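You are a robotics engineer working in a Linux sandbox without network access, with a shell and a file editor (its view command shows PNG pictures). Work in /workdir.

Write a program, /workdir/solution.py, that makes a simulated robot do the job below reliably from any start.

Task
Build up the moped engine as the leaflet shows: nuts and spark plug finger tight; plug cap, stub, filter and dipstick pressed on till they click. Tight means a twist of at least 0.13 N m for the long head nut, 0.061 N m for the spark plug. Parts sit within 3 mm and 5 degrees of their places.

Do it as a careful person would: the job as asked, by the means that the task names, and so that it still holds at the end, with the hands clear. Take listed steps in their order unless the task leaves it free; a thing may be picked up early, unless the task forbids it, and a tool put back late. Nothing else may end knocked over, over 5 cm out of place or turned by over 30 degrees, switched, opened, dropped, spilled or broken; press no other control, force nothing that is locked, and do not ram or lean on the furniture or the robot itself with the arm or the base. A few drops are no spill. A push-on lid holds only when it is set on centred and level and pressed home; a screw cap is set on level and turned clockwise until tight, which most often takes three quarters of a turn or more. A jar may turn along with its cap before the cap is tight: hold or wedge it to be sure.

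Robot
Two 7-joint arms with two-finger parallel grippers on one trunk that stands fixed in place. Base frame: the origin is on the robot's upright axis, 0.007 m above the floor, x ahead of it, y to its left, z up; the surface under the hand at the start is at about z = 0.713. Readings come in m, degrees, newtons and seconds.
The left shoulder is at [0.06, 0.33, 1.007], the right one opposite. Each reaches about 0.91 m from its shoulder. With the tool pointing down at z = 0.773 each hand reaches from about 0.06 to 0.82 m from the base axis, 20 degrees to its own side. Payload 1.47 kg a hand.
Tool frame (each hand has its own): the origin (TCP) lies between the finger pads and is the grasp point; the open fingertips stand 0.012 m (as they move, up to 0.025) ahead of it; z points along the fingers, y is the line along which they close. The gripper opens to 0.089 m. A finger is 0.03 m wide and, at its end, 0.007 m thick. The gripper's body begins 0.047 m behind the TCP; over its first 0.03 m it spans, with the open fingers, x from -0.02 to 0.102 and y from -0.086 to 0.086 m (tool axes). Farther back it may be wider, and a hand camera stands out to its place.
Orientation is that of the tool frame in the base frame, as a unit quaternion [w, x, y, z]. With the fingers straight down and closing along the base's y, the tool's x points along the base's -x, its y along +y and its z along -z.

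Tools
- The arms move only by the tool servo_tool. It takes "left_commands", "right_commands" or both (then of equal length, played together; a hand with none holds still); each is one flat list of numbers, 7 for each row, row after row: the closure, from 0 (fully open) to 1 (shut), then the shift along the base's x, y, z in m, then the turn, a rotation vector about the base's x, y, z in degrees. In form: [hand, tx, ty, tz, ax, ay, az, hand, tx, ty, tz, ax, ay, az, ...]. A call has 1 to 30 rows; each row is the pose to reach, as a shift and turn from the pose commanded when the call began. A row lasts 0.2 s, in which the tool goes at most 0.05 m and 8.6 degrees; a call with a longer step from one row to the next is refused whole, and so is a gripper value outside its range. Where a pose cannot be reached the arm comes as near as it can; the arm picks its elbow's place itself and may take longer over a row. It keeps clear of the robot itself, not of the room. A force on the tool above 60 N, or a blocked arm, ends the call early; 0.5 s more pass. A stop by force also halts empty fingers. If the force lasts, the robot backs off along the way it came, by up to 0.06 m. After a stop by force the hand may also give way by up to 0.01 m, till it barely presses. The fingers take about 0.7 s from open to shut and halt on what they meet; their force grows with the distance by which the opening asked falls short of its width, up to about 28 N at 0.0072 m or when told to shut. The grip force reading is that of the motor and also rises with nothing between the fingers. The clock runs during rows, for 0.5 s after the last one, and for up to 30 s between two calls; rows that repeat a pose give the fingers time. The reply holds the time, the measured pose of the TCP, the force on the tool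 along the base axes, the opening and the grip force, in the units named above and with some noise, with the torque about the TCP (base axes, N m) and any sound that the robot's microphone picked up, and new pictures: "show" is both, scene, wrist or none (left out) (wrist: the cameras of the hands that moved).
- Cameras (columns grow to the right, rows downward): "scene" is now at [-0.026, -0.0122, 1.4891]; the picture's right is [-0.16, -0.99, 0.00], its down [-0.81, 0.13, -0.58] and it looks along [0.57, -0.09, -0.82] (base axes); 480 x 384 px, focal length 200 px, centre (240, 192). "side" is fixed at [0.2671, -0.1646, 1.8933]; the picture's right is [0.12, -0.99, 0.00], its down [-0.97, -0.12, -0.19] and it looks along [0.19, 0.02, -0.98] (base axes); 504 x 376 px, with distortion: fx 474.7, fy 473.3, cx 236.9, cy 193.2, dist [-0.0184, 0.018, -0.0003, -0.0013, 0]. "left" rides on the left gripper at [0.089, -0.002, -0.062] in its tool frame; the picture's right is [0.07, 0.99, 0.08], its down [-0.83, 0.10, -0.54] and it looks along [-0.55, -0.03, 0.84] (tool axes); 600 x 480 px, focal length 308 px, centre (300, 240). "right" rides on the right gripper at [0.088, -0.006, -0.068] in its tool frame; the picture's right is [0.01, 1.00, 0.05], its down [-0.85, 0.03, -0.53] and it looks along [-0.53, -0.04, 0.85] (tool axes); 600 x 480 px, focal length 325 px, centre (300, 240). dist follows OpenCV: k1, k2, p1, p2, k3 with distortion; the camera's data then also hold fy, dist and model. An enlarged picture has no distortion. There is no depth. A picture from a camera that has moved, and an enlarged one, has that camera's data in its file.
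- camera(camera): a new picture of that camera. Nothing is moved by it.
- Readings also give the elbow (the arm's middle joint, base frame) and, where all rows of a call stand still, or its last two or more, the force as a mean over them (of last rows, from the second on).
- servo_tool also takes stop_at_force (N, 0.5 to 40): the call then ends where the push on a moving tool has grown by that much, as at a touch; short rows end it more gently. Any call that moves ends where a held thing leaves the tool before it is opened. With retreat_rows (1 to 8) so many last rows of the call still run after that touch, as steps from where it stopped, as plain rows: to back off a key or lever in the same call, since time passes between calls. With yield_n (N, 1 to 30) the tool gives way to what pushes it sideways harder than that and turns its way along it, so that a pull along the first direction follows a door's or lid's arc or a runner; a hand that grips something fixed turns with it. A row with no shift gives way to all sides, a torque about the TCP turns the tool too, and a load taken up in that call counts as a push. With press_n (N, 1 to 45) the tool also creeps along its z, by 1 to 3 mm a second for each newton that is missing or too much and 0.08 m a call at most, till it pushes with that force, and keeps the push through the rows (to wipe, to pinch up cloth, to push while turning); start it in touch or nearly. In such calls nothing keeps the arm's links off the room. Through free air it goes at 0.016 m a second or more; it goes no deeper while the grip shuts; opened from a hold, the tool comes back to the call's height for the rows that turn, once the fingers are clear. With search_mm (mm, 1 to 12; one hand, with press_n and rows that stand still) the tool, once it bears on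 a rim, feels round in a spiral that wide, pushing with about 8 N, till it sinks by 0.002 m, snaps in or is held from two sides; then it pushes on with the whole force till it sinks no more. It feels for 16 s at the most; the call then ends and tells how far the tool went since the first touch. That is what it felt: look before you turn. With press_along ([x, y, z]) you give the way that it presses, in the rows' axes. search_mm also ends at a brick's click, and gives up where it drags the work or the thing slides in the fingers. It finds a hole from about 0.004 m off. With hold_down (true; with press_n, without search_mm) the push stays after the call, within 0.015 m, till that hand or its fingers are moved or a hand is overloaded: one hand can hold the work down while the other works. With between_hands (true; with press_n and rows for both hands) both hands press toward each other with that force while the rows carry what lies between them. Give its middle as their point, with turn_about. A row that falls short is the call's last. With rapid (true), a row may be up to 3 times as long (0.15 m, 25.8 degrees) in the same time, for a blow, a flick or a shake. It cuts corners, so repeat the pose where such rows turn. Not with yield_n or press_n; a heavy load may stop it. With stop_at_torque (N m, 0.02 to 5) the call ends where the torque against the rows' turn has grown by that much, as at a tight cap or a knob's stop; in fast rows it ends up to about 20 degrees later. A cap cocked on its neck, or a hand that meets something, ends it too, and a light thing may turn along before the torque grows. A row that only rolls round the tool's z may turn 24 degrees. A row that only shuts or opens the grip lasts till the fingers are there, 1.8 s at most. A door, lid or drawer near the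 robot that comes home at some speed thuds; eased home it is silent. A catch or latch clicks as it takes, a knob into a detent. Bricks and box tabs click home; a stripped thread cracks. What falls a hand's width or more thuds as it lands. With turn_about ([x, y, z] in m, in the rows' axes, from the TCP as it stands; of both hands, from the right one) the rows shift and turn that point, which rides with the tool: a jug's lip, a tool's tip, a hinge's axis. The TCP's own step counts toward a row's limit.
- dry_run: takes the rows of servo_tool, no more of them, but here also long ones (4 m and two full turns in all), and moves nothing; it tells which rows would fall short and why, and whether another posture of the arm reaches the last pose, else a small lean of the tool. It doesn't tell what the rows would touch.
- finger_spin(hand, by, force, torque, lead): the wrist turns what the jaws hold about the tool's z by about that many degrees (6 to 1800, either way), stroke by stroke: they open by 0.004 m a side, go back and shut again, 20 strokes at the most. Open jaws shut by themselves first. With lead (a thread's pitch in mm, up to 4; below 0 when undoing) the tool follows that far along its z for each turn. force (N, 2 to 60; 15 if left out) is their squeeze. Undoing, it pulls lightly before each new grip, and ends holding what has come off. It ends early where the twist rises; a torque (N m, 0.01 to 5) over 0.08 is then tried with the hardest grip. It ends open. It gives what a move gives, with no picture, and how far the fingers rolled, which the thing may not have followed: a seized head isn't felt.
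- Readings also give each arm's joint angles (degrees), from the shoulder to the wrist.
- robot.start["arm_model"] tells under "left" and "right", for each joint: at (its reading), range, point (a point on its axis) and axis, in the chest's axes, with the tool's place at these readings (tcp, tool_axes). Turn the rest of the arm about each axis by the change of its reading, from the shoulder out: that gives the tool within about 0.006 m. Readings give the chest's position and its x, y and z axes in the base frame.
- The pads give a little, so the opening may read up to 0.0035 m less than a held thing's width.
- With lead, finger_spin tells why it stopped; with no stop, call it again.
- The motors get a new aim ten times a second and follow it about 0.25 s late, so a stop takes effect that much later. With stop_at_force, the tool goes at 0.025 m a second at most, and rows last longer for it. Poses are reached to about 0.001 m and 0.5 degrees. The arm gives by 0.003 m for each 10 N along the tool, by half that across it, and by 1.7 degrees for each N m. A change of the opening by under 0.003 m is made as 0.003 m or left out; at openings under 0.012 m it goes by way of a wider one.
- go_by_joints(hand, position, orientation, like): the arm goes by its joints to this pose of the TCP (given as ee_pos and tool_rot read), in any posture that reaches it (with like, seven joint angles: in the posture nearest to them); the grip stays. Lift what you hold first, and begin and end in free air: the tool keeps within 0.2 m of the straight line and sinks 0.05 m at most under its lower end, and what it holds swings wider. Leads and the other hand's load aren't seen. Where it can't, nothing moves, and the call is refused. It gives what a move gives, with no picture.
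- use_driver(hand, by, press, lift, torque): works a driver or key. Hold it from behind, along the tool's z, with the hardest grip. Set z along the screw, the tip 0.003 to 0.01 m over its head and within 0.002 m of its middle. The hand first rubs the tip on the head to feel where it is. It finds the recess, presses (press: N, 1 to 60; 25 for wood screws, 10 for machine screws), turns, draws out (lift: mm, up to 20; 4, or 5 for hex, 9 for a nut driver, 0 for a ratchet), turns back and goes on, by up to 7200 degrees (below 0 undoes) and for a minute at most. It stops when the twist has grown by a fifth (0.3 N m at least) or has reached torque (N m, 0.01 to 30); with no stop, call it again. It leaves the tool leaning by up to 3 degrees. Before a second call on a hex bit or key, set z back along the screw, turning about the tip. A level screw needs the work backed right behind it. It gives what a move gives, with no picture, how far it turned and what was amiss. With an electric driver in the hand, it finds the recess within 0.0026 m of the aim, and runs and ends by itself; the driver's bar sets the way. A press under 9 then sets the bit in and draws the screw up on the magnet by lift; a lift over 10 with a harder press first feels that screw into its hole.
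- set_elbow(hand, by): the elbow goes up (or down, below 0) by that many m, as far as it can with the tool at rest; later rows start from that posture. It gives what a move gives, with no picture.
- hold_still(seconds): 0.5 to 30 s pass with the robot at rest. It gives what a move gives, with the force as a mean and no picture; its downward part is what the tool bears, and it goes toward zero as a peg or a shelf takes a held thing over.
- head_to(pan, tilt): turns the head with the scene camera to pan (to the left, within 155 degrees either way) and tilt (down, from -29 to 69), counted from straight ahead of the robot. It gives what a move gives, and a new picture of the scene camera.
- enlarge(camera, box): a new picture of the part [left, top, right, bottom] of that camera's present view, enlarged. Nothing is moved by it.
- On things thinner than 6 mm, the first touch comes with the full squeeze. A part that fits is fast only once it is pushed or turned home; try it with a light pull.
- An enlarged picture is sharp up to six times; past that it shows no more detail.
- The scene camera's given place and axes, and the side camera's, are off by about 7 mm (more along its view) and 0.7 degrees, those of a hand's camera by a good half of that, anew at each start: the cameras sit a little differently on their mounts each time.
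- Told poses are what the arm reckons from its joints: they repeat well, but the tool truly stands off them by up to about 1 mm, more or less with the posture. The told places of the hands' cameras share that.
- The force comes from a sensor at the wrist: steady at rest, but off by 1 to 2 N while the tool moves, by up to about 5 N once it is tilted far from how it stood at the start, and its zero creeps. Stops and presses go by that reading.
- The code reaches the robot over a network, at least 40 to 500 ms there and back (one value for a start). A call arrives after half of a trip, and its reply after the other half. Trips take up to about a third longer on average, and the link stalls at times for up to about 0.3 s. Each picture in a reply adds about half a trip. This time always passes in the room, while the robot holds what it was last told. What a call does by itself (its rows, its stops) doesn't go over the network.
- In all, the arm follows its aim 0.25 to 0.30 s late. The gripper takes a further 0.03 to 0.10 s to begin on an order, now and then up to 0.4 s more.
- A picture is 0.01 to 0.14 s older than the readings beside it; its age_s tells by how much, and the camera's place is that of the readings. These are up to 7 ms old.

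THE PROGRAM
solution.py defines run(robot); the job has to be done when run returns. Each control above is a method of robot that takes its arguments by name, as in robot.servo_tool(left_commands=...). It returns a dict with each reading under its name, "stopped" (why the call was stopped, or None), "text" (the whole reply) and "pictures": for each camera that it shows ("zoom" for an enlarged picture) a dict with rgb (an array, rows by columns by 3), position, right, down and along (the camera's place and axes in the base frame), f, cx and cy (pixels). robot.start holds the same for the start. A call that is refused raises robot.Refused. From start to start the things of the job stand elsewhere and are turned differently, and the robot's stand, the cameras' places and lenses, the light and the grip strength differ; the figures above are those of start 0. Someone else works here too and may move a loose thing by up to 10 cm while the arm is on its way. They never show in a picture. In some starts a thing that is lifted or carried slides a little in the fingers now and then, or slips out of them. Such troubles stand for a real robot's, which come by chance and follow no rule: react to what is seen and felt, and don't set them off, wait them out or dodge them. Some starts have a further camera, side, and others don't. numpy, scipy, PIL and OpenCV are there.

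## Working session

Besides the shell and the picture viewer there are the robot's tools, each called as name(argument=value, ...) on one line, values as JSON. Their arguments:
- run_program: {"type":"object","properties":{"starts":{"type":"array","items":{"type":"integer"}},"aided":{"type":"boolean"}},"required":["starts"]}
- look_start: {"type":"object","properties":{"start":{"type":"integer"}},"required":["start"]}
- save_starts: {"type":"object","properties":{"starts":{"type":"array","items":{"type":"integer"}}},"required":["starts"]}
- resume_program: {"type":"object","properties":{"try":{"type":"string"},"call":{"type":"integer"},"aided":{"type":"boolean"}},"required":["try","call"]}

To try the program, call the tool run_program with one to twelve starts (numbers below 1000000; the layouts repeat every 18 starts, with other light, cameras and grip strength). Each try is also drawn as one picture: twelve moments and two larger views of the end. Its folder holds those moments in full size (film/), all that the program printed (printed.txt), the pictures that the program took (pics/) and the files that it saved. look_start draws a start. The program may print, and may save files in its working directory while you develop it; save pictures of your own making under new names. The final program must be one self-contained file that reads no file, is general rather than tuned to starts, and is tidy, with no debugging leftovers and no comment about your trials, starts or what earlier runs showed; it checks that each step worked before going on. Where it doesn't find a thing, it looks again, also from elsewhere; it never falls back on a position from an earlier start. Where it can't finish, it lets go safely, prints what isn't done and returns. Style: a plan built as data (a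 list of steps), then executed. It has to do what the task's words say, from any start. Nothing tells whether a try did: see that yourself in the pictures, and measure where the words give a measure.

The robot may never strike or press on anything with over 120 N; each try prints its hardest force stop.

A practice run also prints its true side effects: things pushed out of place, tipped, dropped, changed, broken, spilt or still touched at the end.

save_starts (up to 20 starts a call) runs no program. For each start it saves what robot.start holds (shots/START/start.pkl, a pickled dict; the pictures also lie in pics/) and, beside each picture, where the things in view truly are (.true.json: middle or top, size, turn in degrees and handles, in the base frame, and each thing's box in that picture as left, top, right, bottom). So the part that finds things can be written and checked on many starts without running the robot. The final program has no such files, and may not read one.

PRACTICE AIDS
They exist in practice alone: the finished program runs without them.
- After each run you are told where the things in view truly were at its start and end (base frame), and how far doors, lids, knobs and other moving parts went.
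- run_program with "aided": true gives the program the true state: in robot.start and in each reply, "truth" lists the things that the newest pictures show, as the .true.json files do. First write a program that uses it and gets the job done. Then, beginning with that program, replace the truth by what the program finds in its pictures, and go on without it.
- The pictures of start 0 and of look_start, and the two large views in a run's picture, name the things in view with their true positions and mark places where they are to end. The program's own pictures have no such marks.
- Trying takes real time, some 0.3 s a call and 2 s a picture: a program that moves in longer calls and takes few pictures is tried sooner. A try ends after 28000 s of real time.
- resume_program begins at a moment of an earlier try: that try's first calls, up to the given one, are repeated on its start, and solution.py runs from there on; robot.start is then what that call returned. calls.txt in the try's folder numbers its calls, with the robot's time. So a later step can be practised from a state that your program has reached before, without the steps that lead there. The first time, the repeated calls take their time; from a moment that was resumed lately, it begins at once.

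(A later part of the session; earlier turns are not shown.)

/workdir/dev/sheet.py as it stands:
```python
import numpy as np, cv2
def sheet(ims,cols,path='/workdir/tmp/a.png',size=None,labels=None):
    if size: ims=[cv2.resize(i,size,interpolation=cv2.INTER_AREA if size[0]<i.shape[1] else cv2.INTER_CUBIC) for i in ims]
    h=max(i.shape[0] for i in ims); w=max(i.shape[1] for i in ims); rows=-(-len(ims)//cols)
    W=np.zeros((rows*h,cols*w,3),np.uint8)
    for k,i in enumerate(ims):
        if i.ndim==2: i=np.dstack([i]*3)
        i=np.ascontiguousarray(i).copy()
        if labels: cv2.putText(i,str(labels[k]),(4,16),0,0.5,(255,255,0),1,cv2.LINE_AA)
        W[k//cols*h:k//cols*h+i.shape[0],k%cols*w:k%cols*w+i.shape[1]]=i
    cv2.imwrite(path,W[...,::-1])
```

```bash
cd /workdir && cat src/50_bench.py && cat src/80_plan.py && cat tmp/ed.py && cat dev/build.py
```

```text
# ---------------------------------------------------------------- finding things on the bench

SHOULDER, EASY_REACH, REACH = (0.06, 0.33), 0.66, 0.84


def stretch(points):
    """How far the points are from the nearer shoulder, as seen from above."""
    return np.hypot(points[..., 0] - SHOULDER[0], abs(points[..., 1]) - SHOULDER[1])


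def ranked(fits):
    return sorted(fits, key=lambda fit: -fit.score)


def stride(shape):
    """How far apart the places may be at which a shape is tried."""
    return np.clip(shape.radius / 25, 1.2 * MM, 2.4 * MM)


def distinct(shape, fits, known):
    """The fits that lie neither in a known thing nor in a better fit, the likeliest first."""
    kept = []
    for fit in ranked(fits):
        thing = Thing(shape, fit.pose)
        if not any(map(thing.lies_in, known)) and all(thing.distance([apply(other.pose, shape.middle)]) > 4 * MM
                                                      for other in kept):
            kept.append(fit)
    return kept


def clearest(views, points, screens, count):
    """The views that show most of the points, and largest."""
    shares = [v.sees(points, screens).mean() ** 2 / v.pixel_size(points.mean(0)) for v in views]
    return [views[k] for k in np.argsort(shares)[::-1][:count] if shares[k] > 0]


def tinted(tones, hue, width=24):
    """Where tones are of that hue (degrees), or without colour if there is none."""
    chroma = tones[..., 1] + 1j * tones[..., 2]
    if hue is None:
        return abs(chroma) < 0.2
    return (abs(chroma) > 0.14) & (abs(np.angle(chroma / np.exp(1j * np.radians(hue)), deg=True)) < width)


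def footprint(corners):
    """A filter that answers best to a patch which has just the corners' outline."""
    half = int(abs(corners[:, :2]).max()) + 10
    patch = np.zeros((2 * half + 1,) * 2, np.float32)
    cv2.fillConvexPoly(patch, cv2.convexHull((corners[:, :2] + half).round().astype(np.int32)), 1)
    return (cv2.GaussianBlur(patch, (0, 0), 1.2) - 0.5 * cv2.GaussianBlur(patch, (0, 0), 5)) / patch.sum()


class Bench:
    """The table and what is known to stand on it."""

    def __init__(self):
        self.table = self.walls = self.engine = self.surveyed = self.leaflet = self.size = None
        self.parts, self.mounted, self.unexplored, self.shapes, self.sightings = [], [], [], {}, {}
        self.stand, self.racks, self.clicked = Thing(Shape(**STAND, size=MM), np.eye(4)), [], False

    def find_table(self, overview, views=()):
        """Finds the table, which has a wall at its back and one at its left: roughly, or finely with hand views."""
        top = Shape(**TABLE, size=MM)
        poses = [shift(0.62, 0, self.height if views else 0.72) @ turn(Z, yaw) for yaw in np.arange(-18, 19, 1.5)]
        fit = search(top, poses, grid(0.28, 0.01), [overview], 8 * MM, count=200)[0]
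        fit = refine(top, fit.pose, [overview], (20, 20, 0 if views else 8, 0, 0, 3), 25 * MM, self.things(), count=900)
        if views:
            poses = [fit.pose @ turn(Z, by) for by in np.arange(-3, 3.1, 0.3)]
            fit = search(top, poses, grid(0.04, 0.003), views, 2.5 * MM, self.things(), 300)[0]
            fit = refine(top, fit.pose, views, (5, 5, 0, 0, 0, 1), 5 * MM, self.things(), count=900)
        self.table_score = fit.score  #D
        if fit.score < 0.2:
            raise Trouble("the table is not in view")
        self.table, self.walls = Thing(top, fit.pose), Thing(Shape(**WALLS, size=MM), fit.pose)

    def keep_above(self, height):
        """Has the hands stay that far (mm) above the table, on which unknown things stand."""
        self.unexplored = [Thing(Shape(bulk=[block(700, 1200, 0, height)], size=MM), self.table.pose)]

    def keep_off(self, spots, top):
        """Has the hands stay off these spots, at one of which they have met something unseen."""
        post = Shape(bulk=[block(8, 8, -30, 0)], size=MM)
        self.unexplored += [Thing(post, shift(*spot[:2], top)) for spot in spots]

    @property
    def height(self):
        return self.table.pose[2, 3]

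    def things(self, *but):
        return [t for t in (self.engine, self.leaflet, *self.parts) if t and t not in but]

    @property
    def fixtures(self):
        """The things that nobody moves and that cannot have been mistaken."""
        return [self.engine, self.leaflet, *self.mounted]

    def all_of(self, kind):
        return [part for part in self.parts if part.kind is kind]

    def hidden_share(self, part, eye):
        points = apply(part.pose, part.shape.corners[::5])
        return np.any([thing.hides(points, eye, -MM) for thing in self.things(part)], 0).mean()

    def crowding(self, group, but=()):
        """For each of the balls, the share of its room that something takes: 0 if none, from 1 on in touch."""
        flat = group.reshape(-1, 5)
        reach, gaps = flat[:, 3] + flat[:, 4], flat[:, 4].copy()
        for thing in filter(None, [self.table, self.walls, self.stand, *self.unexplored, *self.things(*but)]):
            near = np.flatnonzero(norm(flat[:, :3] - thing.middle, axis=1) < thing.shape.radius + reach)
            gaps[near] = np.minimum(gaps[near], thing.distance(flat[near, :3]) - flat[near, 3])
        return (1 - gaps / flat[:, 4]).reshape(group.shape[:-1])

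    def cells(self, step):
        """A grid over the table's top."""
        x, y, _ = self.table.shape.corners.max(0)
        return apply(self.table.pose, np.mgrid[-x:x:step, -y:y:step, :1][..., 0].transpose(1, 2, 0))

    def tops(self, spots):
        """The spots, let down from above onto the engine, a rack or the table."""
        levels = self.height + np.arange(210, -0.5, -0.5) * self.size
        columns = np.multiply(spots, (1, 1, 0))[:, None] + levels[:, None] * Z
        solid = np.tile(levels == levels[-1], (len(spots), 1))
        for thing in (self.engine, *self.mounted, *self.racks):
            near = norm((spots - thing.middle)[:, :2], axis=1) < thing.shape.radius
            solid[near] |= thing.distance(columns[near].reshape(-1, 3)).reshape(-1, len(levels)) < 0.25 * MM
        return columns[np.arange(len(spots)), solid.argmax(1)]

    def room(self, spots, part):
        """How much room a part has at the spots; less where a hand gets to it with difficulty."""
        gaps = [thing.distance(spots) for thing in self.things(part) + self.racks]
        return np.min([*gaps, self.walls.distance(spots) - 0.1], 0) - np.maximum(stretch(spots) - EASY_REACH, 0)

    def free_places(self, part, rest):
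        """Poses in which the part rests as in the given one, turned all ways, on bare spots of the table."""
        spots = self.cells(0.06)[2:-3, 3:-1].reshape(-1, 3)
        spots = spots[stretch(spots) < EASY_REACH + 0.04]
        room = np.minimum(self.room(spots, part) - part.shape.radius, 0.06)
        merit = room - 0.1 * norm(spots[:, :2] - (0.45, 0), axis=1)
        return np.array([shift(spot) @ turn(Z, yaw) @ resting(part.shape, rest)
                         for spot in spots[np.argsort(-merit)[:14]] for yaw in range(0, 360, 30)])

    def lanes(self, part):
        """Ways to drag a part out from what it lies against, a flat one by its lower rim, and how cramped they are."""
        rim = apply(part.pose, self.size * disc(*part.kind.face, 12))
        start = np.r_[(rim[rim[:, 2].argmin()] if part.is_flat else part.middle)[:2], self.height]
        pulls = disc(0.05, 0, 18)
        room = np.mean([self.room(part.middle + share * pulls, part) for share in (0.2, 0.5, 1)], 0)
        costs = 100 * (room.max() - room + self.table.distance(start + 2 * pulls))
        return np.array([[shift(start), shift(start + pull)] for pull in pulls]), costs

    def ground(self, view):
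        """The tones that the bare table has in a view."""
        if view.ground is None:
            cells = self.cells(0.015).reshape(-1, 3)
            bare = view.project(cells[view.sees(cells, [self.engine, self.leaflet])])
            view.ground = np.median(tones_of(sample(view.smooth, bare) if len(bare) > 9 else view.smooth[0]), 0)
        return view.ground

    def tones(self, view, colours):
        return tones_of(colours) - self.ground(view)

    def find_engine(self, views, spots):
        """Finds the engine, and by it the table's height and the size of the kit."""
        levels = self.height + np.arange(-30, 30) * MM
        over = spots[:, 2] - levels[:, None]
        level = levels[np.argmax(np.sum(abs(over) < 2.5 * MM, 1) - np.sum(abs(over + 15 * MM) < 11 * MM, 1))]
        found = []
        for size, tile in itertools.product((0.965, 1.03), grid(0.16, 0.16)):
            centre = np.r_[apply(self.table.pose, tile)[:2], level]
            poses = [shift(centre) @ turn(Z, heading(self.table.pose[:, 0]) + yaw) for yaw in range(-110, -69, 5)]
            near = clearest(views, centre + grid(0.1, 0.05) + 0.08 * Z, (), 4)
            if near:
                found.append((search(Shape(**ENGINE, size=size * MM), poses, grid(0.08, 0.005), near, 2.5 * MM,
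                                     count=150)[0], size))
        fits = []
        for fit, size in sorted(found, key=lambda f: -f[0].score)[:3]:
            near = clearest(views, apply(fit.pose, Shape(**ENGINE, size=MM).corners[::9]), (), 8)
            for reach in (6 * MM, 4 * MM, 2.5 * MM):
                fit = refine(Shape(**ENGINE, size=size * MM), fit.pose, near, (5, 5, 4, 0, 0, 3), reach, growth=0.03,
                             count=600)
                size *= fit.growth
            fits.append(fit._replace(growth=size))
        fit = ranked(fits)[0]
        if fit.score < 0.35:
            raise Trouble("the engine is not in view")
        self.size, self.surveyed = fit.growth * MM, fit.pose
        self.engine = Thing(Shape(**ENGINE, size=self.size), fit.pose)
        self.table.pose = shift(Z * (fit.pose[2, 3] - self.height)) @ self.table.pose

    def lift(self, by):
        for thing in (self.table, self.engine, self.leaflet):
            thing.pose = raised(thing.pose, by)
        self.surveyed = self.engine.pose

    def height_error(self, views):
        """How much higher than it is the engine appears in these views."""
        engine = self.engine
        near = clearest(views, apply(engine.pose, engine.shape.corners[::9]), (), 8)
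        return (refine(engine.shape, engine.pose, near, (3, 3, 3, 0, 0, 1), 4 * MM, count=600).pose - engine.pose)[2, 3]

    def find_leaflet(self, overview, views):
        plain = [overview.without_print(0.03)] + [view.without_print(0.08) for view in views]
        poses = [shift(0.78, 0, self.height) @ turn(Z, yaw) for yaw in range(-20, 21, 2)]
        fits = []
        for size in np.arange(0.9, 1.12, 0.04) * MM:
            shape = Shape(**LEAFLET, size=size)
            fit = search(shape, poses, grid(0.3, 0.01), plain[:1], 7 * MM, count=200)[0]
            near = plain[:1] + clearest(plain[1:], apply(fit.pose, grid(0.22, 0.02, [Y])), [self.engine], 6)
            fit = search(shape, [fit.pose @ turn(Z, yaw) for yaw in range(-4, 5, 2)], grid(0.05, 0.004), near, 4 * MM,
                         [self.engine], 200)[0]
            fit = refine(shape, fit.pose, near, (15, 15, 0, 0, 1, 3), 12 * MM, [self.engine], growth=0.02)
            fits.append(fit._replace(growth=size * fit.growth))
        fit = ranked(fits)[0]
        self.leaflet = Thing(Shape(**LEAFLET, size=fit.growth), fit.pose)

    def shape(self, kind):
        if kind.name not in self.shapes:
            self.shapes[kind.name] = Shape(**kind.drawing, size=self.size)
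        return self.shapes[kind.name]

    def mosaic(self, views, cells, screens):
        """The mean of the tones that the views show at the cells, leaving out the screens."""
        total, weights = 0, 0.1
        for view in views:
            free = cv2.distanceTransform(np.pad(1 - view.cover(view.screens + screens), 1), cv2.DIST_L2, 3)
            weight = view.flatten((free[1:-1, 1:-1] - 2).clip(0, 15) / 15, cells)
            weight *= (cells - view.eye) @ view.camera[:3, 2] > 0
            total += view.flatten(self.tones(view, view.smooth), cells) * weight[..., None]
            weights += weight
        return total / weights[..., None]

    def hints(self, kind, rest, views, screens):
        """Places that suggest such a thing, the best first: by its ring if it stands, else as a patch."""
        shape, step = self.shape(kind), 1.5 * MM
        ringed = kind.ring and rest[2, 2] > 0.999
        cells = self.cells(step) + Z * apply(rest, self.size * kind.ring[1] * Z if ringed else shape.middle)
        tones = self.mosaic(views, cells, screens)
        if ringed:
            v, u = np.mgrid[-20:21, -20:21]
            ring = np.exp(-(np.hypot(u, v) - self.size * kind.ring[0] / step) ** 2 + 2j * np.arctan2(v, u))
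            field = edge_field(tones, 0.06) / abs(ring).sum()
            lure = cv2.filter2D(field[..., 0], -1, ring.real) + cv2.filter2D(field[..., 1], -1, ring.imag)
        else:
            lure = tinted(tones, kind.hue).astype(np.float32)
            if kind.hue is None:
                brush = cv2.getStructuringElement(cv2.MORPH_ELLIPSE, (45, 45) if kind is FILTER else (15, 15))
                light, dark = (cv2.morphologyEx(sign * tones[..., 0], cv2.MORPH_TOPHAT, brush) for sign in (1, -1))
                lure = np.maximum(light, 0.5 * dark) * (0.3 + 0.7 * lure)
            stamps = [footprint(apply(turn(Z, yaw) @ rest, shape.corners) / step) for yaw in range(0, 180, 12)]
            lure = np.max([cv2.filter2D(np.pad(lure[4:-4, 4:-4], 4), -1, stamp) for stamp in stamps], 0)
        for thing in screens:
            margin = 12 * MM if thing is self.leaflet else 3 * MM
            near = norm(cells - thing.middle, axis=2) < thing.shape.radius + margin
            lure[near] *= thing.distance(cells[near]) > margin
        peaks = (lure == ndimage.maximum_filter(lure, int(min(1.6 * shape.radius, 0.05) / step))) & (lure > 0.01)
        peaks &= stretch(cells) < REACH
        peaks[-16:] = peaks[:, -16:] = False
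        return cells[peaks][np.argsort(-lure[peaks])]

    def by_level(self, shape, fit):
        """The fit, marked down if the thing would be sunk in the table."""
        corners = apply(fit.pose, shape.corners)
        over_table = self.table.distance(corners * (1, 1, 0) + self.height * Z) < MM
        sunk = self.height - corners[over_table, 2].min(initial=np.inf)
        return fit._replace(score=fit.score * np.interp(sunk / MM, (3, 12), (1, 0.5)))

    def by_colour(self, kind, fit, views, screens):
        """The fit, marked down if little of the thing's face has the colour that it should have."""
        if kind is FILTER and fit.pose[2, 2] < 0.5:
            return fit
        face = apply(fit.pose, self.size * disc(*kind.face, 12))
        tones = np.vstack([self.tones(v, sample(v.smooth, v.project(face[v.sees(face, screens)]))) for v in views])
        may_be_shaded = is_casting(kind) and fit.pose[2, 2] < 0.5
        lit = may_be_shaded | (tones[:, 0] + 0.6 * norm(tones[:, 1:], axis=1) > -0.4)
        return fit._replace(score=fit.score * min(1, 2 * np.sum(lit & tinted(tones, kind.hue)) / max(len(tones), 1)))

    def polish(self, kind, fits, views, screens, slack):
        """The best of these rough fits once they are refined."""
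        shape = self.shape(kind)
        for count, kept in [(120, len(fits))] + [(400, 3), (400, 1)] * is_casting(kind):
            fits = [refine(shape, fit.pose, views, slack, 2 * stride(shape), screens, count=count)
                    for fit in ranked(fits)[:kept]]
            fits = [self.by_colour(kind, self.by_level(shape, fit), views, screens) for fit in fits]
        return ranked(fits)[0]

    def recognise(self, kind, place, views, rests, reach, screens, slack):
        """The best fit of such a thing within reach of a place, resting in one of these ways and turned any way."""
        shape, fits = self.shape(kind), []
        for rest in rests:
            yaws = np.arange(0, 360 if abs(rest[2, 2]) < 0.999 else kind.period + 1e-3, min(0.3 / shape.radius, 12))
            poses = [shift(*place[:2], self.height) @ turn(Z, yaw) @ rest for yaw in yaws]
            fits += search(shape, poses, grid(reach, stride(shape)), views[:4], 0.7 * stride(shape), screens, 70)[:4]
        return self.polish(kind, ranked(fits)[:3 + len(rests)], views, screens, slack)

    def leaning(self, kind, near, views):
        """The best fit of such a thing near a pose, if it leans against something or hangs over the table's edge."""
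        shape, fits = self.shape(kind), []
        spot = shift(*apply(near, shape.middle)[:2], self.height)
        poses = [spot @ resting(shape, turn(axis, by) @ near)
                 for axis in near[:3, :3].T if abs(axis[2]) < 0.8 for by in range(-48, 49, 6)]
        for levels in (range(-3, 13, 3), range(-24, -3, 3)):
            offsets = np.concatenate([grid(shape.radius / 2, stride(shape)) + z * MM * Z for z in levels])
            fits += search(shape, poses, offsets, views, 0.7 * stride(shape), self.fixtures, 100)[:6]
        return self.polish(kind, fits, views, self.fixtures, (3, 3, 2, 4, 4, 8))

    def find(self, kind, views, count, known):
        """Fits of things of that kind, apart from the known things, the likeliest first."""
        shape, fits = self.shape(kind), []
        for turned, support in [(turned, level) for tilt, level in kind.rests for turned in attitudes(kind, tilt)]:
            if sum(fit.score > (0.4 if kind.ring else 0.7) for fit in fits) >= count:
                break
            rest = resting(shape, turned, support * MM)
            reach = 4 * MM if kind.ring and rest[2, 2] > 0.999 else min(shape.radius / 2, 25 * MM)
            taken = [thing for thing in known if not (support and thing.is_rack)]
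            for place in self.hints(kind, rest, views, taken)[:2 * count + 6]:
                near = clearest(views, place + grid(shape.radius, shape.radius), known, 6)
                if near:
                    fit = self.recognise(kind, place, near, [rest], reach, known, (3, 3, 1, 0, 0, 8))
                    fit.pose[2, 3] = self.height + rest[2, 3]
                    fits += distinct(shape, [fit], known)
        return distinct(shape, fits, known)

    def find_on_tops(self, kind, views, known):
        """Fits of things of that kind that have come to rest on a rack or on the engine."""
        shape, spots, fits = self.shape(kind), self.tops(self.cells(0.024).reshape(-1, 3)), []
        for spot in spots[spots[:, 2] > self.height + 2 * MM]:
            near = clearest(views, spot + grid(0.01, 0.01) + 8 * MM * Z, known, 4)
            if near:
                rests = [resting(shape, turned, spot[2] - self.height) for turned in attitudes(kind)]
                fits.append(self.recognise(kind, spot, near, rests, 18 * MM, known, (3, 3, 1, 0, 0, 8)))
        return distinct(shape, fits, known)

    def implied(self, kind, views):
        """Poses that follow from others: the washers' from their board; at first, the gasket rest's from its load."""
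        if kind is WASHER:
            pegs = [board.pose @ shift(np.multiply((*peg, PEG_TOP), self.size))
                    for board in self.all_of(PEG_BOARD) for peg in PEGS]
            return sorted(pegs, key=lambda T: -likeness(self.shape(kind), T, views, self.fixtures))
        load = [part.middle[:2] for part in self.parts if kind is GASKET_REST and part.is_flat and not self.racks]
        return [shift(*(a + b) / 2, self.height) @ turn(Z, heading(a - b) + 90)
                for a, b in itertools.combinations(load, 2)]

    def find_kit(self, views):
        """Finds anew all the things that are loose on the table."""
        self.parts = list(self.mounted)
        for kind, count in KIT:
            count -= len(self.all_of(kind))
            poses = (self.implied(kind, views)
                     or [fit.pose for fit in self.find(kind, views, count, self.things()) if fit.score > 0.24])
            self.parts += [Thing(self.shape(kind), T, kind) for T in poses[:count]]
        self.racks = [part for part in self.parts if part.is_rack]

    def confirm(self, part):
        """Takes in a part that was seen from close by, and forgets the loose things that were thought to be there."""
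        others = [other for other in self.parts if other is not part]
        self.parts = [part] + [other for other in others if other in self.mounted or not part.lies_in(other)]

    def sight_engine(self, view, hand):
        """Corrects the place of the engine, with all that is on it, to where that hand last saw it from above."""
        drawing = {key: list(group) for key, group in ENGINE.items()}
        for part in self.mounted:
            inside = inv(self.engine.pose) @ part.pose
            for key, group in drawing.items():
                group += [apply(inside, solid * self.size) / self.size for solid in part.kind.drawing.get(key, ())]
        shape, screens = Shape(**drawing, size=self.size), self.things(self.engine, *self.mounted)
        sight = view.rays(view.size[None] / 2)[0]
        axes = Rotation.align_vectors(sight, Z)[0].as_matrix()
        fit = search(shape, [self.surveyed], grid(4 * MM, 0.5 * MM, axes.T[:2]), [view], 0.5 * MM, screens, 2000)[0]
        fit = refine(shape, fit.pose, [view], (1, 1, 0.3, 0, 0, 0), MM, screens, axes, count=4000)
        note("engine", Thing(shape, self.surveyed), fit, [view], screens=screens)  #D
        if fit.score > 0.3 and angle(sight, -Z) < 68:
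            self.sightings[hand] = fit.pose
        change = self.sightings.get(hand, self.surveyed) @ inv(self.engine.pose)
        for thing in (self.engine, *self.mounted):
            thing.pose = change @ thing.pose


# ---------------------------------------------------------------- the plan (mm in the engine's frame)

# How a part is held: at which heights, how wide it is there, how far the fingertips reach past that,
# how far the hand may lean, how hard it may push (N), how far it is turned from the part's sides (degrees),
# and how far it may be off the part's middle.
Hold = namedtuple("Hold", "heights width depth lean push skew offsets", defaults=[8, 0, [0]])

# A part is slid down the studs by level fingers, so far open along the engine and across it.
Slide = namedtuple("Slide", "gaps")

# A part is pushed down the studs by the fingertips, that far apart, on its top, which lies at that height.
Push = namedtuple("Push", "height gap")

# A part is screwed with the fingertips at that height on it, on a thread of that pitch, up to that twist (N m).
Screw = namedtuple("Screw", "height pitch torque")

# A part is pressed on its top, which lies at that height, till it clicks.
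Press = namedtuple("Press", "height")

# seat: where the part ends; mouth: the height at which it meets what it goes onto;
# loose: how far above its seat it is guided well enough to be let go; fasten: what is done to it then.
Step = namedtuple("Step", "kind hold seat mouth loose fasten", defaults=[None])

PLAN = [
    Step(BASE_GASKET, Hold([0.75], 58, 5, 30), (0, 0, DECK), STUD_TOP, 60, Slide((52, 56.5))),
    Step(BARREL, Hold([58], 60, 8, 30, 16), (0, 0, 101.5), STUD_TOP, 2, Push(66, 44)),
    Step(HEAD_GASKET, Hold([0.75], 58, 4, 20), (0, 0, 167.5), STUD_TOP, 9, Push(1.5, 44)),
    Step(HEAD, Hold([14], 60, 7, 30), (0, 0, 169), STUD_TOP, 2, Push(22, 20)),
    *(Step(WASHER, Hold([2], 15.3, 3, 10), (*stud, 191), STUD_TOP, 12) for stud in STUDS),
    *(Step(NUT, Hold([16, 20], 15, 7, 55), (*stud, 195), STUD_TOP, 8, Screw(11, 1, 0.2)) for stud in STUDS),
    Step(PLUG, Hold([48, 54], 12, 7, 55), (0, 0, 179), 191, 7, Screw(46, 1.25, 0.12)),
    Step(CAP, Hold([18, 24], 20.4, 9, 55), (0, 0, 228), 238, 4, Press(44)),
    Step(STUB, Hold([16], 36, 4, 30), (*INTAKE, 80.4), CASE_TOP, 4, Press(29)),
    Step(DIPSTICK, Hold([40, 46], 21.2, 8, 55), (*OIL_HOLE, 60), CASE_TOP, 10, Press(49)),
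    Step(FILTER, Hold([34], 43.8, 9, 30), (*INTAKE, 99.8), 109.4, 4, Press(46)),
]

# Tool poses from which the left hand surveys the table, as x, y, z, yaw and lean; the right hand mirrors them.
SURVEY = [(0.36, 0.42, 1.05, 180, 35), (0.6, 0.42, 1.05, 180, 35), (0.66, 0.12, 1.08, 180, 38),
          (0.38, 0.1, 1.05, 180, 28), (0.5, 0.2, 1.05, 100, 10), (0.45, 0.24, 1.08, 20, 5),
          (0.5, 0.22, 1.05, 260, 0), (0.58, 0.03, 1.08, 230, 20)]


import re
def sub(f,a,b,n=1):
    p='/workdir/src/'+f; s=open(p).read(); assert s.count(a)>=1,(f,a); assert n==0 or s.count(a)==n,(f,a,s.count(a)); open(p,'w').write(s.replace(a,b))
def cut(f,a,b,new):
    p='/workdir/src/'+f; s=open(p).read(); i=s.index(a); j=s.index(b,i) if b else len(s); open(p,'w').write(s[:i]+new+s[j:])
"""build.py [main.py [state.pkl]]; without arguments: the clean final file"""
import sys,glob,zlib,base64,pickle
s=''.join(open(f).read() for f in sorted(glob.glob('/workdir/src/*.py')))
if len(sys.argv)>1:
    st=None
    if len(sys.argv)>2:
        raw=open(sys.argv[2],'rb').read(); st=base64.b64encode(zlib.compress(raw)).decode(); print('call',pickle.loads(raw)['n'])
    s+=f'\nSTATE = {st!r}\n'+open('/workdir/dev/harness.py').read()+open(sys.argv[1]).read()
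else:
    s=''.join(l for l in s.splitlines(True) if not l.rstrip().endswith('#D'))
    for k,l in enumerate(s.splitlines()):
        if len(l)>120: print('long',k+1,l)
    print(len(s.splitlines()),'lines',len(s),'bytes')
compile(s,'solution.py','exec'); open('/workdir/solution.py','w').write(s)
```

```bash
cd /workdir && sed -n 285,395p src/90_job.py && cat src/40_parts.py && grep -n "lies_in" -A8 src/20_shapes.py src/30_views.py src/35_fitting.py
```

```text
        else:
            self.shut_on(arm, part, grasp, hold)
            print("  gripped", round(arm.gap / bench.size, 1), ((arm.tool - grasp)[:3, 3] / MM).round(1))  #D
            if (3 * MM if hold.skew and not part.is_flat else width - 4 * MM) < arm.gap < width + 4 * MM:
                self.rest = part.pose
                arm.take(part)
                arm.grip[1, 3] -= apply(arm.grip, hold.heights[0] * bench.size * Z)[1]
                on_engine = part.bottom > bench.height + 0.05
                if not arm.feel(raised(arm.tool, 0.03 + on_engine * max(bench.engine.top - part.bottom, 0)), 20):
                    return
            arm.held = None
            arm.set_gap(width + OPENING)
        arm.move(grasp @ shift(-0.06 * Z))
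        raise Trouble(f"the fingers did not get the {part.kind.name}")

    def measure_grip(self, arm):
        """Sees how the part sits in the fingers, and tells whether it has slid."""
        part, axes = arm.held, arm.tool[:3, :3]
        view = arm.look(part.middle + grid(*[0.7 * part.shape.radius + 5 * MM] * 2, (X, Y, Z)))
        screens, pads = self.bench.fixtures, apply(arm.tool, (fingertip(arm.gap) - 5 * MM) * Z)
        rolled, guesses = [part.pose @ roll for roll in rolls(part.kind)], [part.pose]

        def slid(fit):
            return min(norm(apply(fit.pose - T, part.shape.corners), axis=1).max() for T in rolled) / MM

        for tilts, reach in (([0], 0), ([0], 4 * MM), (range(-21, 22, 3), 4 * MM), (range(-21, 22, 3), 10 * MM)):
            poses = [about(pads, turn(axes[:, 1], by)) @ T for by in tilts for T in rolled]
            offsets = grid(reach, 0.8 * MM, axes.T[::2])[:, None] + grid(0.8 * MM, 0.4 * MM, [axes[:, 1]])
            rough = search(part.shape, poses, offsets.reshape(-1, 3), [view], 0.4 * MM, screens, 200)
            guesses += [fit.pose for fit in rough[:3]]
        fits = [refine(part.shape, T, [view], (1, 0.3, 1, 1, 3, 1), 1.5 * MM, screens, axes) for T in guesses]
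        fit = max(fits, key=lambda fit: fit.score - 0.018 * slid(fit))
        note("grip", part, fit, [view], arm.tool)  #D
        if fit.score < 0.35 + 0.01 * slid(fit):
            return False
        arm.grip, part.pose = inv(arm.tool) @ fit.pose, fit.pose
        return slid(fit) > 2.5

    def put_down(self, arm, places):
        """Sets the held part down at the easiest of the places."""
        part = arm.held
        self.measure_grip(arm)
        ways = [pick_way(raised(place, by) @ inv(arm.grip)) for by in (2 * MM, 10 * MM) for place in places]
        k, = self.easiest(arm.costs(ways, arm.gap + OPENING, [part]) + np.repeat([0, 1], len(places)))
        place = places[k % len(places)]
        arm.travel(raised(ways[k][-1], 0.04), ways[k][-1])
        self.measure_grip(arm)
        arm.feel(raised(place, -5 * MM) @ inv(arm.grip), speed=0.015)
        arm.release()
        part.pose = place
        arm.move(pick_way(arm.tool)[0])

    def holds(self, part, hold):
        """The holds that will do to put the part on, the best first: a gasket may be held anywhere round its edge."""
        yield hold
        if part.is_flat:
            for depth, lean in ((3.5, hold.lean), (PINCH, 42), (PINCH, 30)):
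                hold = hold._replace(offsets=(0, -13, 13, -22, 22), depth=depth, lean=lean)
                yield hold
                yield hold._replace(width=np.ptp(part.shape.corners[:, 0]) / self.bench.size, skew=90)

    def makeshift_holds(self, part, hold):
        """Holds at the part's middle, from all sides, that will do to get it out of a corner."""
        for skew in (0, 90, 30, -30, 60, -60):
            hold = hold._replace(heights=[part.shape.middle[2] / self.bench.size], lean=55, skew=skew)
            closing = next(self.grasps(part, hold))[0][:3, 1]
            width = np.ptp(apply(part.pose, part.shape.corners) @ closing)
            if width + OPENING < FULL_GAP:
                yield hold._replace(width=width / self.bench.size)

    def handy_places(self, part, step, seats):
        """Bare places on the table from which the part, resting as it does, is easy to take to its seat."""
        gap, places = step.hold.width * self.bench.size + OPENING, self.bench.free_places(part, part.pose)
        grasps = [family[0] for family in self.grasps(part, step.hold)]
        handy = inv(part.pose) @ min(grasps, key=lambda grasp: awkwardness(grasp, part, seats[0]))
        onward = np.min([arm.costs([pick_way(T) for T in places @ handy], gap, [part])
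                         + arm.costs([self.seat_way(step, T) for T in seats @ handy], gap, [part]).min()
                         for arm in self.arms], 0)
        return places[np.argsort(onward)[:12]]

    def set_aside(self, part, step, seats):
        """Moves a part that lies awkwardly to a handier place; one that has tumbled is turned toward upright."""
        rests = [part.pose]
        if part.tilt > step.hold.lean + 45:
            tilts = sorted({side * tilt for tilt, _ in part.kind.rests for side in (1, -1)}, key=abs)
            rests = [turn(Y, tilt) for tilt in tilts]
            if part.is_squat and part.tilt < 110:
                rests.insert(1, turn(np.cross(part.pose[:3, 2], Z), part.tilt - 45) @ part.pose)
        choices = [self.handy_places(part, step, seats) if angle(rest[2, :3], part.pose[2, :3]) < 8
                   else self.bench.free_places(part, rest)[:36] for rest in rests]
        for places, hold in itertools.product(choices, (step.hold, *self.makeshift_holds(part, step.hold))):
            cost, arm, grasp, _ = self.choose(part, hold, places, pick_way, 0.6)
            if arm:
                print("  aside", round(angle(places[0][:3, 2], Z)), hold.skew, round(cost, 2), arm.name, round(angle(grasp[:3, 2], -Z)))  #D
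                self.pick(arm, part, grasp, hold)
                return self.put_down(arm, places)
        if part.bottom > self.bench.height + 8 * MM:
            raise Trouble(f"there is no room to grip the {part.kind.name}")
        self.drag(part)

    def drag(self, part):
        """Drags a part out of a tight spot, with the shut fingers on its top."""
        for arm in self.arms:
            arm.set_gap(0)
        over = part.top - self.bench.height + 4 * MM
        options = list(itertools.product(zip(*self.bench.lanes(part)), range(0, 360, 30), (0, -25, 25)))
        ways = [raised(lane @ turn(Z, yaw) @ grasp_pose(lean, 0, 0.1 * MM), over) for (lane, _), yaw, lean in options]
        arm, k = self.go([[raised(way[0], 0.05), *way] for way in ways], 0, [part],
                         [cost + abs(lean) / 50 for (_, cost), _, lean in options])
        pull = ways[k][1] @ inv(ways[k][0])
        print("  drag", options[k][1:], (pull[:2, 3] / MM).round())  #D
# ---------------------------------------------------------------- the kit (mm, at its nominal size)

STUDS = [(-24, -22), (24, 22), (-24, 22), (24, -22)]
STUD_TOP, DECK, CASE_TOP = 207.5, 100, 90
INTAKE, BARE_CASE, OIL_HOLE = (86, 0), (113, 0), (140, 0)
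PEGS, PEG_TOP, RIB_TOP = [(0, -69), (0, -23), (0, 23), (0, 69)], 16, 15.6
BARREL_FINS = [block(96, 60, z, z + 2.6, 11.6) for z in np.arange(13.4, 63, 6.7)]
HEAD_FINS = [block(2.3, w, 7, 32, at=(s * x, 0)) for s in (-1, 1) for x, w in ((36.5, 55), (41.5, 51), (46.5, 45.4))]


def holes(bore, radius, z):
    """The mouths of a bore and of the holes for the studs; those at a part's foot face down."""
    return [mouth[::1 if z else -1] for mouth in (disc(bore, z, 48), *(disc(radius, z, at=stud) for stud in STUDS))]


ENGINE = dict(
    solids=[block(235, 140, 0, 4, at=(57.5, 0)), block(122, 65.3, 89, CASE_TOP, at=(95, 0)),
            block(68.4, 61.5, 85, 99), lathe((17.8, DECK), (17.8, 142.4), (17.2, 143.4)),
            *(lathe((2.7, DECK), (2.7, 192), (3, 192), (3, 206), (2, STUD_TOP), sides=16, at=s) for s in STUDS)],
    bulk=[block(202, 63, 4, 89, at=(61, 0)),
          apply(shift(0, 0, 50) @ turn(X, 90), lathe((38, -52), (38, 53), (33, 58)))],
    marks=[disc(11.9, CASE_TOP, at=INTAKE), disc(4.3, CASE_TOP, at=OIL_HOLE),
           *(disc(4.9, 6, 16, (x, y)) for x in (-48, 163) for y in (-58, 58))])

# hue: None for bare metal; period: the turn (degrees) after which it looks alike, 0 if it is round;
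# ring: radius and height of the round edge that gives it away when it stands; face: those of a circle of its hue;
# rests: the ways it may be found, as its tilt and the height of what it rests on.
Kind = namedtuple("Kind", "name hue period ring face rests drawing")

BASE_GASKET = Kind("base gasket", 175, 180, (20, 1.5), (24, 1.5), [(0, RIB_TOP), (0, 0), (0, 7)], dict(
    solids=[block(68.1, 58.1, 0, 1.5, 5.3)], marks=holes(20, 4, 1.5)))
HEAD_GASKET = Kind("copper head gasket", 43, 180, (20, 1.5), (24, 1.5), [(0, RIB_TOP), (0, 0), (0, 7)], dict(
    solids=[block(64.1, 58.1, 0, 1.5, 5.3)], marks=holes(20, 4, 1.5)))
BARREL = Kind("cylinder barrel", None, 180, (19.6, 66), (25, 66), [(0, 0), (90, 0), (180, 0)], dict(
    solids=[block(96.2, 60.1, 61, 62.9, 11.6)], bulk=[block(62, 60, 0, 66, 5.4), block(95, 59.5, 10, 61, 12)],
    marks=[*holes(19.6, 3.9, 66), slab(62.2, 60.1, 66, 5.4)], tipped=dict(
        solids=[block(67.5, 60, 0, 8, 5.4), *BARREL_FINS, block(62, 60, 63, 66, 5.4)], bulk=[lathe((24, 6), (24, 63))],
        marks=[*holes(19.6, 3.9, 66), *holes(19.6, 3.9, 0)], tipped=dict(
            solids=[block(67.5, 60, 0, 8, 5.4), BARREL_FINS[0]], bulk=[block(95, 59.5, 16, 63, 12)],
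            marks=holes(19.6, 3.9, 0)))))
HEAD = Kind("cylinder head", None, 180, (7, 22), (14, 22), [(0, 0), (90, 0), (180, 0)], dict(
    solids=HEAD_FINS, bulk=[block(66, 60, 0, 22, 6), block(95.4, 60, 2, 5, 10)],
    marks=[*holes(7.1, 3.9, 22), slab(66.1, 60.1, 22, 6), slab(95.6, 60.1, 5, 10)], tipped=dict(
        solids=[block(95.6, 60, 0, 6, 10), block(66, 60, 11.5, 14, 6), block(66, 60, 19, 22, 6), *HEAD_FINS],
        bulk=[lathe((20, 6), (20, 19))], marks=[*holes(7.1, 3.9, 22), *holes(7.1, 3.9, 0)])))
WASHER = Kind("washer", 62, 0, (7.65, 4), (6, 4), [(0, 0), (0, 5), (0, PEG_TOP), (90, 0)], dict(
    solids=[lathe((7.65, 0), (7.65, 4))], marks=[disc(4.1, 4)]))
NUT = Kind("head nut", None, 60, (6.8, 22), (2, 13), [(90, 0), (0, 0), (90, 5)], dict(
    solids=[lathe((7.5, 0), (7.5, 22.1), sides=6), lathe((6.3, 21.5), (5.75, 24.6), (3.3, 26.5))],
    marks=[disc(3.3, 0)[::-1]]))
PLUG = Kind("spark plug", None, 0, (6, 59), (2, 42), [(95, 0), (0, 0), (0, 6)], dict(
    solids=[lathe((5.6, 0), (6.5, 1), (6.5, 13), (9.5, 13), (9.5, 16)), lathe((6, 24), (6, 59), (2.7, 59), (2.7, 66))],
    bulk=[lathe((10, 16), (10, 24))]))
CAP = Kind("plug cap", 24, 0, (7, 43), (4, 22), [(90, 0), (0, 0), (180, 0)], dict(
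    solids=[lathe((10.2, 0), (10.2, 29.8), (7.5, 34), (7.5, 41.8), (6, 44))], marks=[disc(8, 0)[::-1]]))
DIPSTICK = Kind("dipstick", 238, 0, (10, 48), (4, 40), [(90, 0), (0, 6), (180, 0)], dict(
    solids=[lathe((2.4, 0), (3.45, 2), (3.45, 18.6), (4.75, 21.9), (4.75, 30), (10.6, 30), (10.6, 47.2), (9, 49))]))
STUB = Kind("intake stub", None, 0, (6.9, 29), (14, 19), [(0, 0), (0, 6), (40, 0), (134, 0), (90, 0), (180, 0)], dict(
    solids=[lathe((7, 0), (11.9, 4.9), (11.9, 9.6), (18, 9.6), (18, 19.4), (9.9, 19.4), (9.9, 25), (8.8, 29))],
    marks=[disc(6.9, 29)]))
FILTER = Kind("air filter", None, 0, (21.9, 46), (10, 46), [(0, 0), (90, 0), (180, 0)], dict(
    solids=[lathe((14, 0), (14, 15.4), (21.9, 15.4), (21.9, 46))]))

DRILLED_BLOCK = Kind("drilled block", 47, 180, None, (10, 17), [(0, 0), (90, 0)], dict(solids=[block(40, 115, 0, 17)]))
CUBE = Kind("wooden cube", 47, 90, None, (13, 36), [(0, 0)], dict(solids=[block(35.5, 35.5, 0, 35.5)]))
PEG_BOARD = Kind("peg board", 47, 180, None, (10, 5), [(0, 0)], dict(
    solids=[block(32, 180, 0, 5)], bulk=[lathe((5, 5), (5, PEG_TOP), sides=12, at=peg) for peg in PEGS],
    marks=[disc(7.65, PEG_TOP + 4, at=peg) for peg in PEGS]))
GASKET_REST = Kind("gasket rest", 47, 180, None, (12, 6), [(0, 0)], dict(
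    solids=[block(40, 193, 0, 6), *(block(32, 8, 6, RIB_TOP, at=(0, y)) for y in (-80, -27, 27, 80))]))

# What is on the bench, and how many of each; the plainer to see, the earlier it is looked for.
KIT = [(BARREL, 1), (BASE_GASKET, 1), (HEAD_GASKET, 1), (GASKET_REST, 1), (HEAD, 1), (FILTER, 1), (PEG_BOARD, 1),
       (WASHER, 4), (DRILLED_BLOCK, 1), (CUBE, 1), (CAP, 1), (DIPSTICK, 1), (PLUG, 1), (STUB, 1), (NUT, 4)]

LEAFLET = dict(solids=[apply(turn(Y, 25), block(3, 420, 0, 310))], bulk=[block(190, 420, 0, 3, at=(95, 0))])
TABLE = dict(bulk=[block(700, 1200, -30, 0)], marks=[slab(700, 1200, 0)])
WALLS = dict(bulk=[block(3000, 1000, -1000, 2000, at=(0, 1095)), block(1000, 3000, -1000, 2000, at=(845, 0))])
STAND = dict(bulk=[block(400, 960, 0, 745, at=(-40, 0)), lathe((35, 0), (35, 1550), at=(-60, 0)),
                   *(lathe((62, 700), (62, 900), at=(60, y)) for y in (-330, 330))])


class Thing:
    """Something in the room: its shape and where it was last seen. A part has a kind, too."""

    def __init__(self, shape, at, kind=None):
        self.shape, self.pose, self.kind = shape, at, kind

    @property
    def middle(self):
        return apply(self.pose, self.shape.middle)

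    @property
    def top(self):
        return apply(self.pose, self.shape.corners)[:, 2].max()

    @property
    def bottom(self):
        return apply(self.pose, self.shape.corners)[:, 2].min()

    @property
    def tilt(self):
        return angle(self.pose[:3, 2], Z)

    @property
    def is_flat(self):
        return self.shape.middle[2] < MM

    @property
    def is_squat(self):
        """Whether it falls onto its base when it is let go half way over."""
        return self.shape.middle[2] < 0.6 * self.shape.corners[:, 1].max()

    @property
    def is_rack(self):
        return self.kind and not self.kind.ring

    def distance(self, points):
        return self.shape.distance(apply(inv(self.pose), points))

    def lies_in(self, other):
        """Whether its upper end is within the other thing, so that they cannot both be there."""
        height = self.shape.corners[:, 2].max()
        return other.distance(apply(self.pose, [0.85 * height * Z]))[0] < min(height / 2, 2 * MM)

    def hides(self, points, eye, margin):
        back = inv(self.pose)
        return self.shape.hides(apply(back, points), apply(back, eye), margin)


def is_casting(kind):
    return kind is BARREL or kind is HEAD


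def attitudes(kind, *tilts):
    """The ways that such a thing may rest, at these tilts or at any: a casting may lie on its side or its end."""
    return [turn(Y, tilt) @ turn(Z, spin) for tilt in tilts or sorted({tilt for tilt, _ in kind.rests})
            for spin in ((90, 0) if tilt == 90 and is_casting(kind) else (0,))]


def rolls(kind):
    """The turns about its own axis that such a part may take in the fingers or on its seat, if they show."""
    return [turn(Z, by) for by in (range(-30, 30, 5) if kind is NUT else [0])]


def resting(shape, turned, level=0):
    """The pose of a shape that rests, so turned, at that level with its middle over the origin."""
    T = pose(turned[:3, :3]) @ shift(-shape.middle)
    return raised(T, level - Thing(shape, T).bottom)
```

```bash
cd /workdir && cat dev/t_clean.py dev/t_grip.py; ls runs | tail -20; diff -r src tmp/src_059
```

```text
"""survey of a clean run, from its pictures"""
exec(open('/workdir/dev/sv.py').read())
def clean_survey(run):
    job=off_job('054_start121',0); b=job.bench=Bench()
    F=sorted(glob.glob(f'/workdir/runs/{run}/pics/*.json'),key=lambda f:int(os.path.basename(f).split('_')[0]))
    F=[f for f in F[:min(k for k,f in enumerate(F) if 'zoom' in f)] if '/000_' not in f]
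    p=pic([f for f in F if 'scene' in f][1]); ov=View(p,told_pose(p)); b.find_table(ov); V=[]; spots=[]
    st=pickle.load(open(f'/workdir/shots/{run.split("start")[1]}/start.pkl','rb'))
    for a in job.arms:
        a.bench=b; w,x,y,z=st[a.name+'_tool_rot']; T=pose(Rotation.from_quat([x,y,z,w]).as_matrix(),st[a.name+'_ee_pos'])
        a.mounts=[inv(T)@told_pose(st['pictures'][a.name])]*20; a.fix=np.eye(4)
        own=run_views(run,job,[f for f in F if a.name in os.path.basename(f)]); c,s=calibrate(own); a.adjust(own,c); spots+=list(s); V+=own
    b.find_engine(V,np.array(spots)); b.find_leaflet(ov,V); b.find_table(ov,V); b.find_kit(V)
    return job,V

def clean_job(run):
    f=f'/workdir/runs/{run}/state_c.pkl'
    if not os.path.exists(f):
        job,V=clean_survey(run)
        for a in job.arms: a.ground=np.median([job.bench.ground(v) for v in V if arm_of(job,v) is a],0)
        os.chdir(os.path.dirname(f)); save_state(job,'c'); os.chdir('/workdir/tmp')
    return off_job(run,'c')
def mount_upto(job,n):
    b=job.bench
    for step in PLAN[:n]:
        p=[p for p in b.all_of(step.kind) if p not in b.mounted][0]; p.pose=job.seat(step); b.mounted.append(p)
def view_at(run,job,k,gap=0.06,hand=None):
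    f=glob.glob(f'/workdir/runs/{run}/pics/{k:03d}_*.json')[0]; p=pic(f); zoom='zoom' in f
    a=job.arms['left' in (hand or '')+os.path.basename(f)]
    return View(p,told_pose(p)@a.fix,[Thing(finger_shape(gap if zoom else FULL_GAP),told_pose(p)@inv(a.mount))],a.ground if zoom else None)
def draw(v,items,screens=()):
    im=np.ascontiguousarray(v.rgb).copy()
    for (shape,T),col in zip(items,[(0,255,0),(255,0,255),(255,255,0),(0,255,255)]):
        for u,w in outline(shape,T,v,400,screens)[1]: cv2.circle(im,(int(u),int(w)),1,col,-1)
    return im
exec(open('/workdir/dev/sheet.py').read())
exec(open('/workdir/dev/sv.py').read())
got=[]; note=lambda tag,part,fit,*a,**k: got.append(fit); N=0; S=[]; t0=time.time()
for run in sys.argv[1:]:
    job=off_job(run,0); b=job.bench
    for f in sorted(glob.glob(f'/workdir/runs/{run}/n*grip.pkl')):
        d=load_note(f); kind=KINDS[d['kind']]; P=d['pose']; a=job.arms[0]
        b.engine.pose=d['engine']; b.mounted=[Thing(b.shape(KINDS[n]),T) for n,T in d['mounted']]
        a.tool=d['frame']; a.gap=d['views'][0]['gap']; a.held=Thing(b.shape(kind),P,kind); a.look=lambda p: d['V'][0]; axes=a.tool[:3,:3]
        slid=job.measure_grip(a); fit=got[-1]; old=Fit(*d['fit']); S.append((old.score,fit.score))
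        def s(f): return f"{f.score:.2f} {((f.pose-P)[:3,3]@axes/MM).round(1)} t{angle(f.pose[:3,2],P[:3,2]):.0f} r{heading((inv(P)@f.pose)[:,0]):.0f}"
        if abs(old.score-fit.score)>.07 or norm((old.pose-fit.pose)[:3,3])>.7*MM or slid: print(run[-3:],os.path.basename(f)[:5],kind.name.split()[-1],'old',s(old),'| new',s(fit),'SLID'*int(slid),flush=True)
print(len(S),np.mean(S,0),(time.time()-t0)/len(S))
057_start205
057_start209
057_start211
057_start213
058_start131
058_start132
058_start133
058_start134
058_start135
058_start136
058_start137
058_start138
060_start139
060_start140
060_start141
060_start142
060_start143
060_start144
060_start151
060_start154
diff -r src/40_parts.py tmp/src_059/40_parts.py
141,145d140
< def rolls(kind):
<     """The turns about its own axis that such a part may take in the fingers or on its seat, if they show."""
<     return [turn(Z, by) for by in (range(-30, 30, 5) if kind is NUT else [0])]
< 
< 
diff -r src/90_job.py tmp/src_059/90_job.py
305d304
<         rolled, guesses = [part.pose @ roll for roll in rolls(part.kind)], [part.pose]
307,308c306,309
<         def slid(fit):
<             return min(norm(apply(fit.pose - T, part.shape.corners), axis=1).max() for T in rolled) / MM
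---
>         def fit_within(tilts, reach):
>             poses = [about(pads, turn(axes[:, 1], by)) @ part.pose for by in tilts]
>             rough = search(part.shape, poses, grid(reach, 0.8 * MM, axes.T[::2]), [view], 0.4 * MM, screens, 200)[0]
>             return refine(part.shape, rough.pose, [view], (1, 0.3, 1, 1, 3, 1), 1.5 * MM, screens, axes)
310,316c311,312
<         for tilts, reach in (([0], 0), ([0], 4 * MM), (range(-21, 22, 3), 4 * MM), (range(-21, 22, 3), 10 * MM)):
<             poses = [about(pads, turn(axes[:, 1], by)) @ T for by in tilts for T in rolled]
<             offsets = grid(reach, 0.8 * MM, axes.T[::2])[:, None] + grid(0.8 * MM, 0.4 * MM, [axes[:, 1]])
<             rough = search(part.shape, poses, offsets.reshape(-1, 3), [view], 0.4 * MM, screens, 200)
<             guesses += [fit.pose for fit in rough[:3]]
<         fits = [refine(part.shape, T, [view], (1, 0.3, 1, 1, 3, 1), 1.5 * MM, screens, axes) for T in guesses]
<         fit = max(fits, key=lambda fit: fit.score - 0.018 * slid(fit))
---
>         fits = [fit_within([0], 0), fit_within([0], 4 * MM), fit_within(range(-21, 22, 3), 10 * MM)]
>         fit = fits[np.argmax([fit.score - doubt for fit, doubt in zip(fits, (0, 0.03, 0.07))])]
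318c314
<         if fit.score < 0.35 + 0.01 * slid(fit):
---
>         if fit.score < 0.35:
319a316
>         moved = norm(apply(fit.pose - part.pose, part.shape.corners), axis=1).max()
321c318
<         return slid(fit) > 2.5
---
>         return moved > 2.5 * MM
473c470
<         poses = [seat @ roll for roll in rolls(part.kind)]
---
>         poses = [seat @ turn(Z, by) for by in (range(0, 60, 6) if part.kind.period == 60 else [0])]
```

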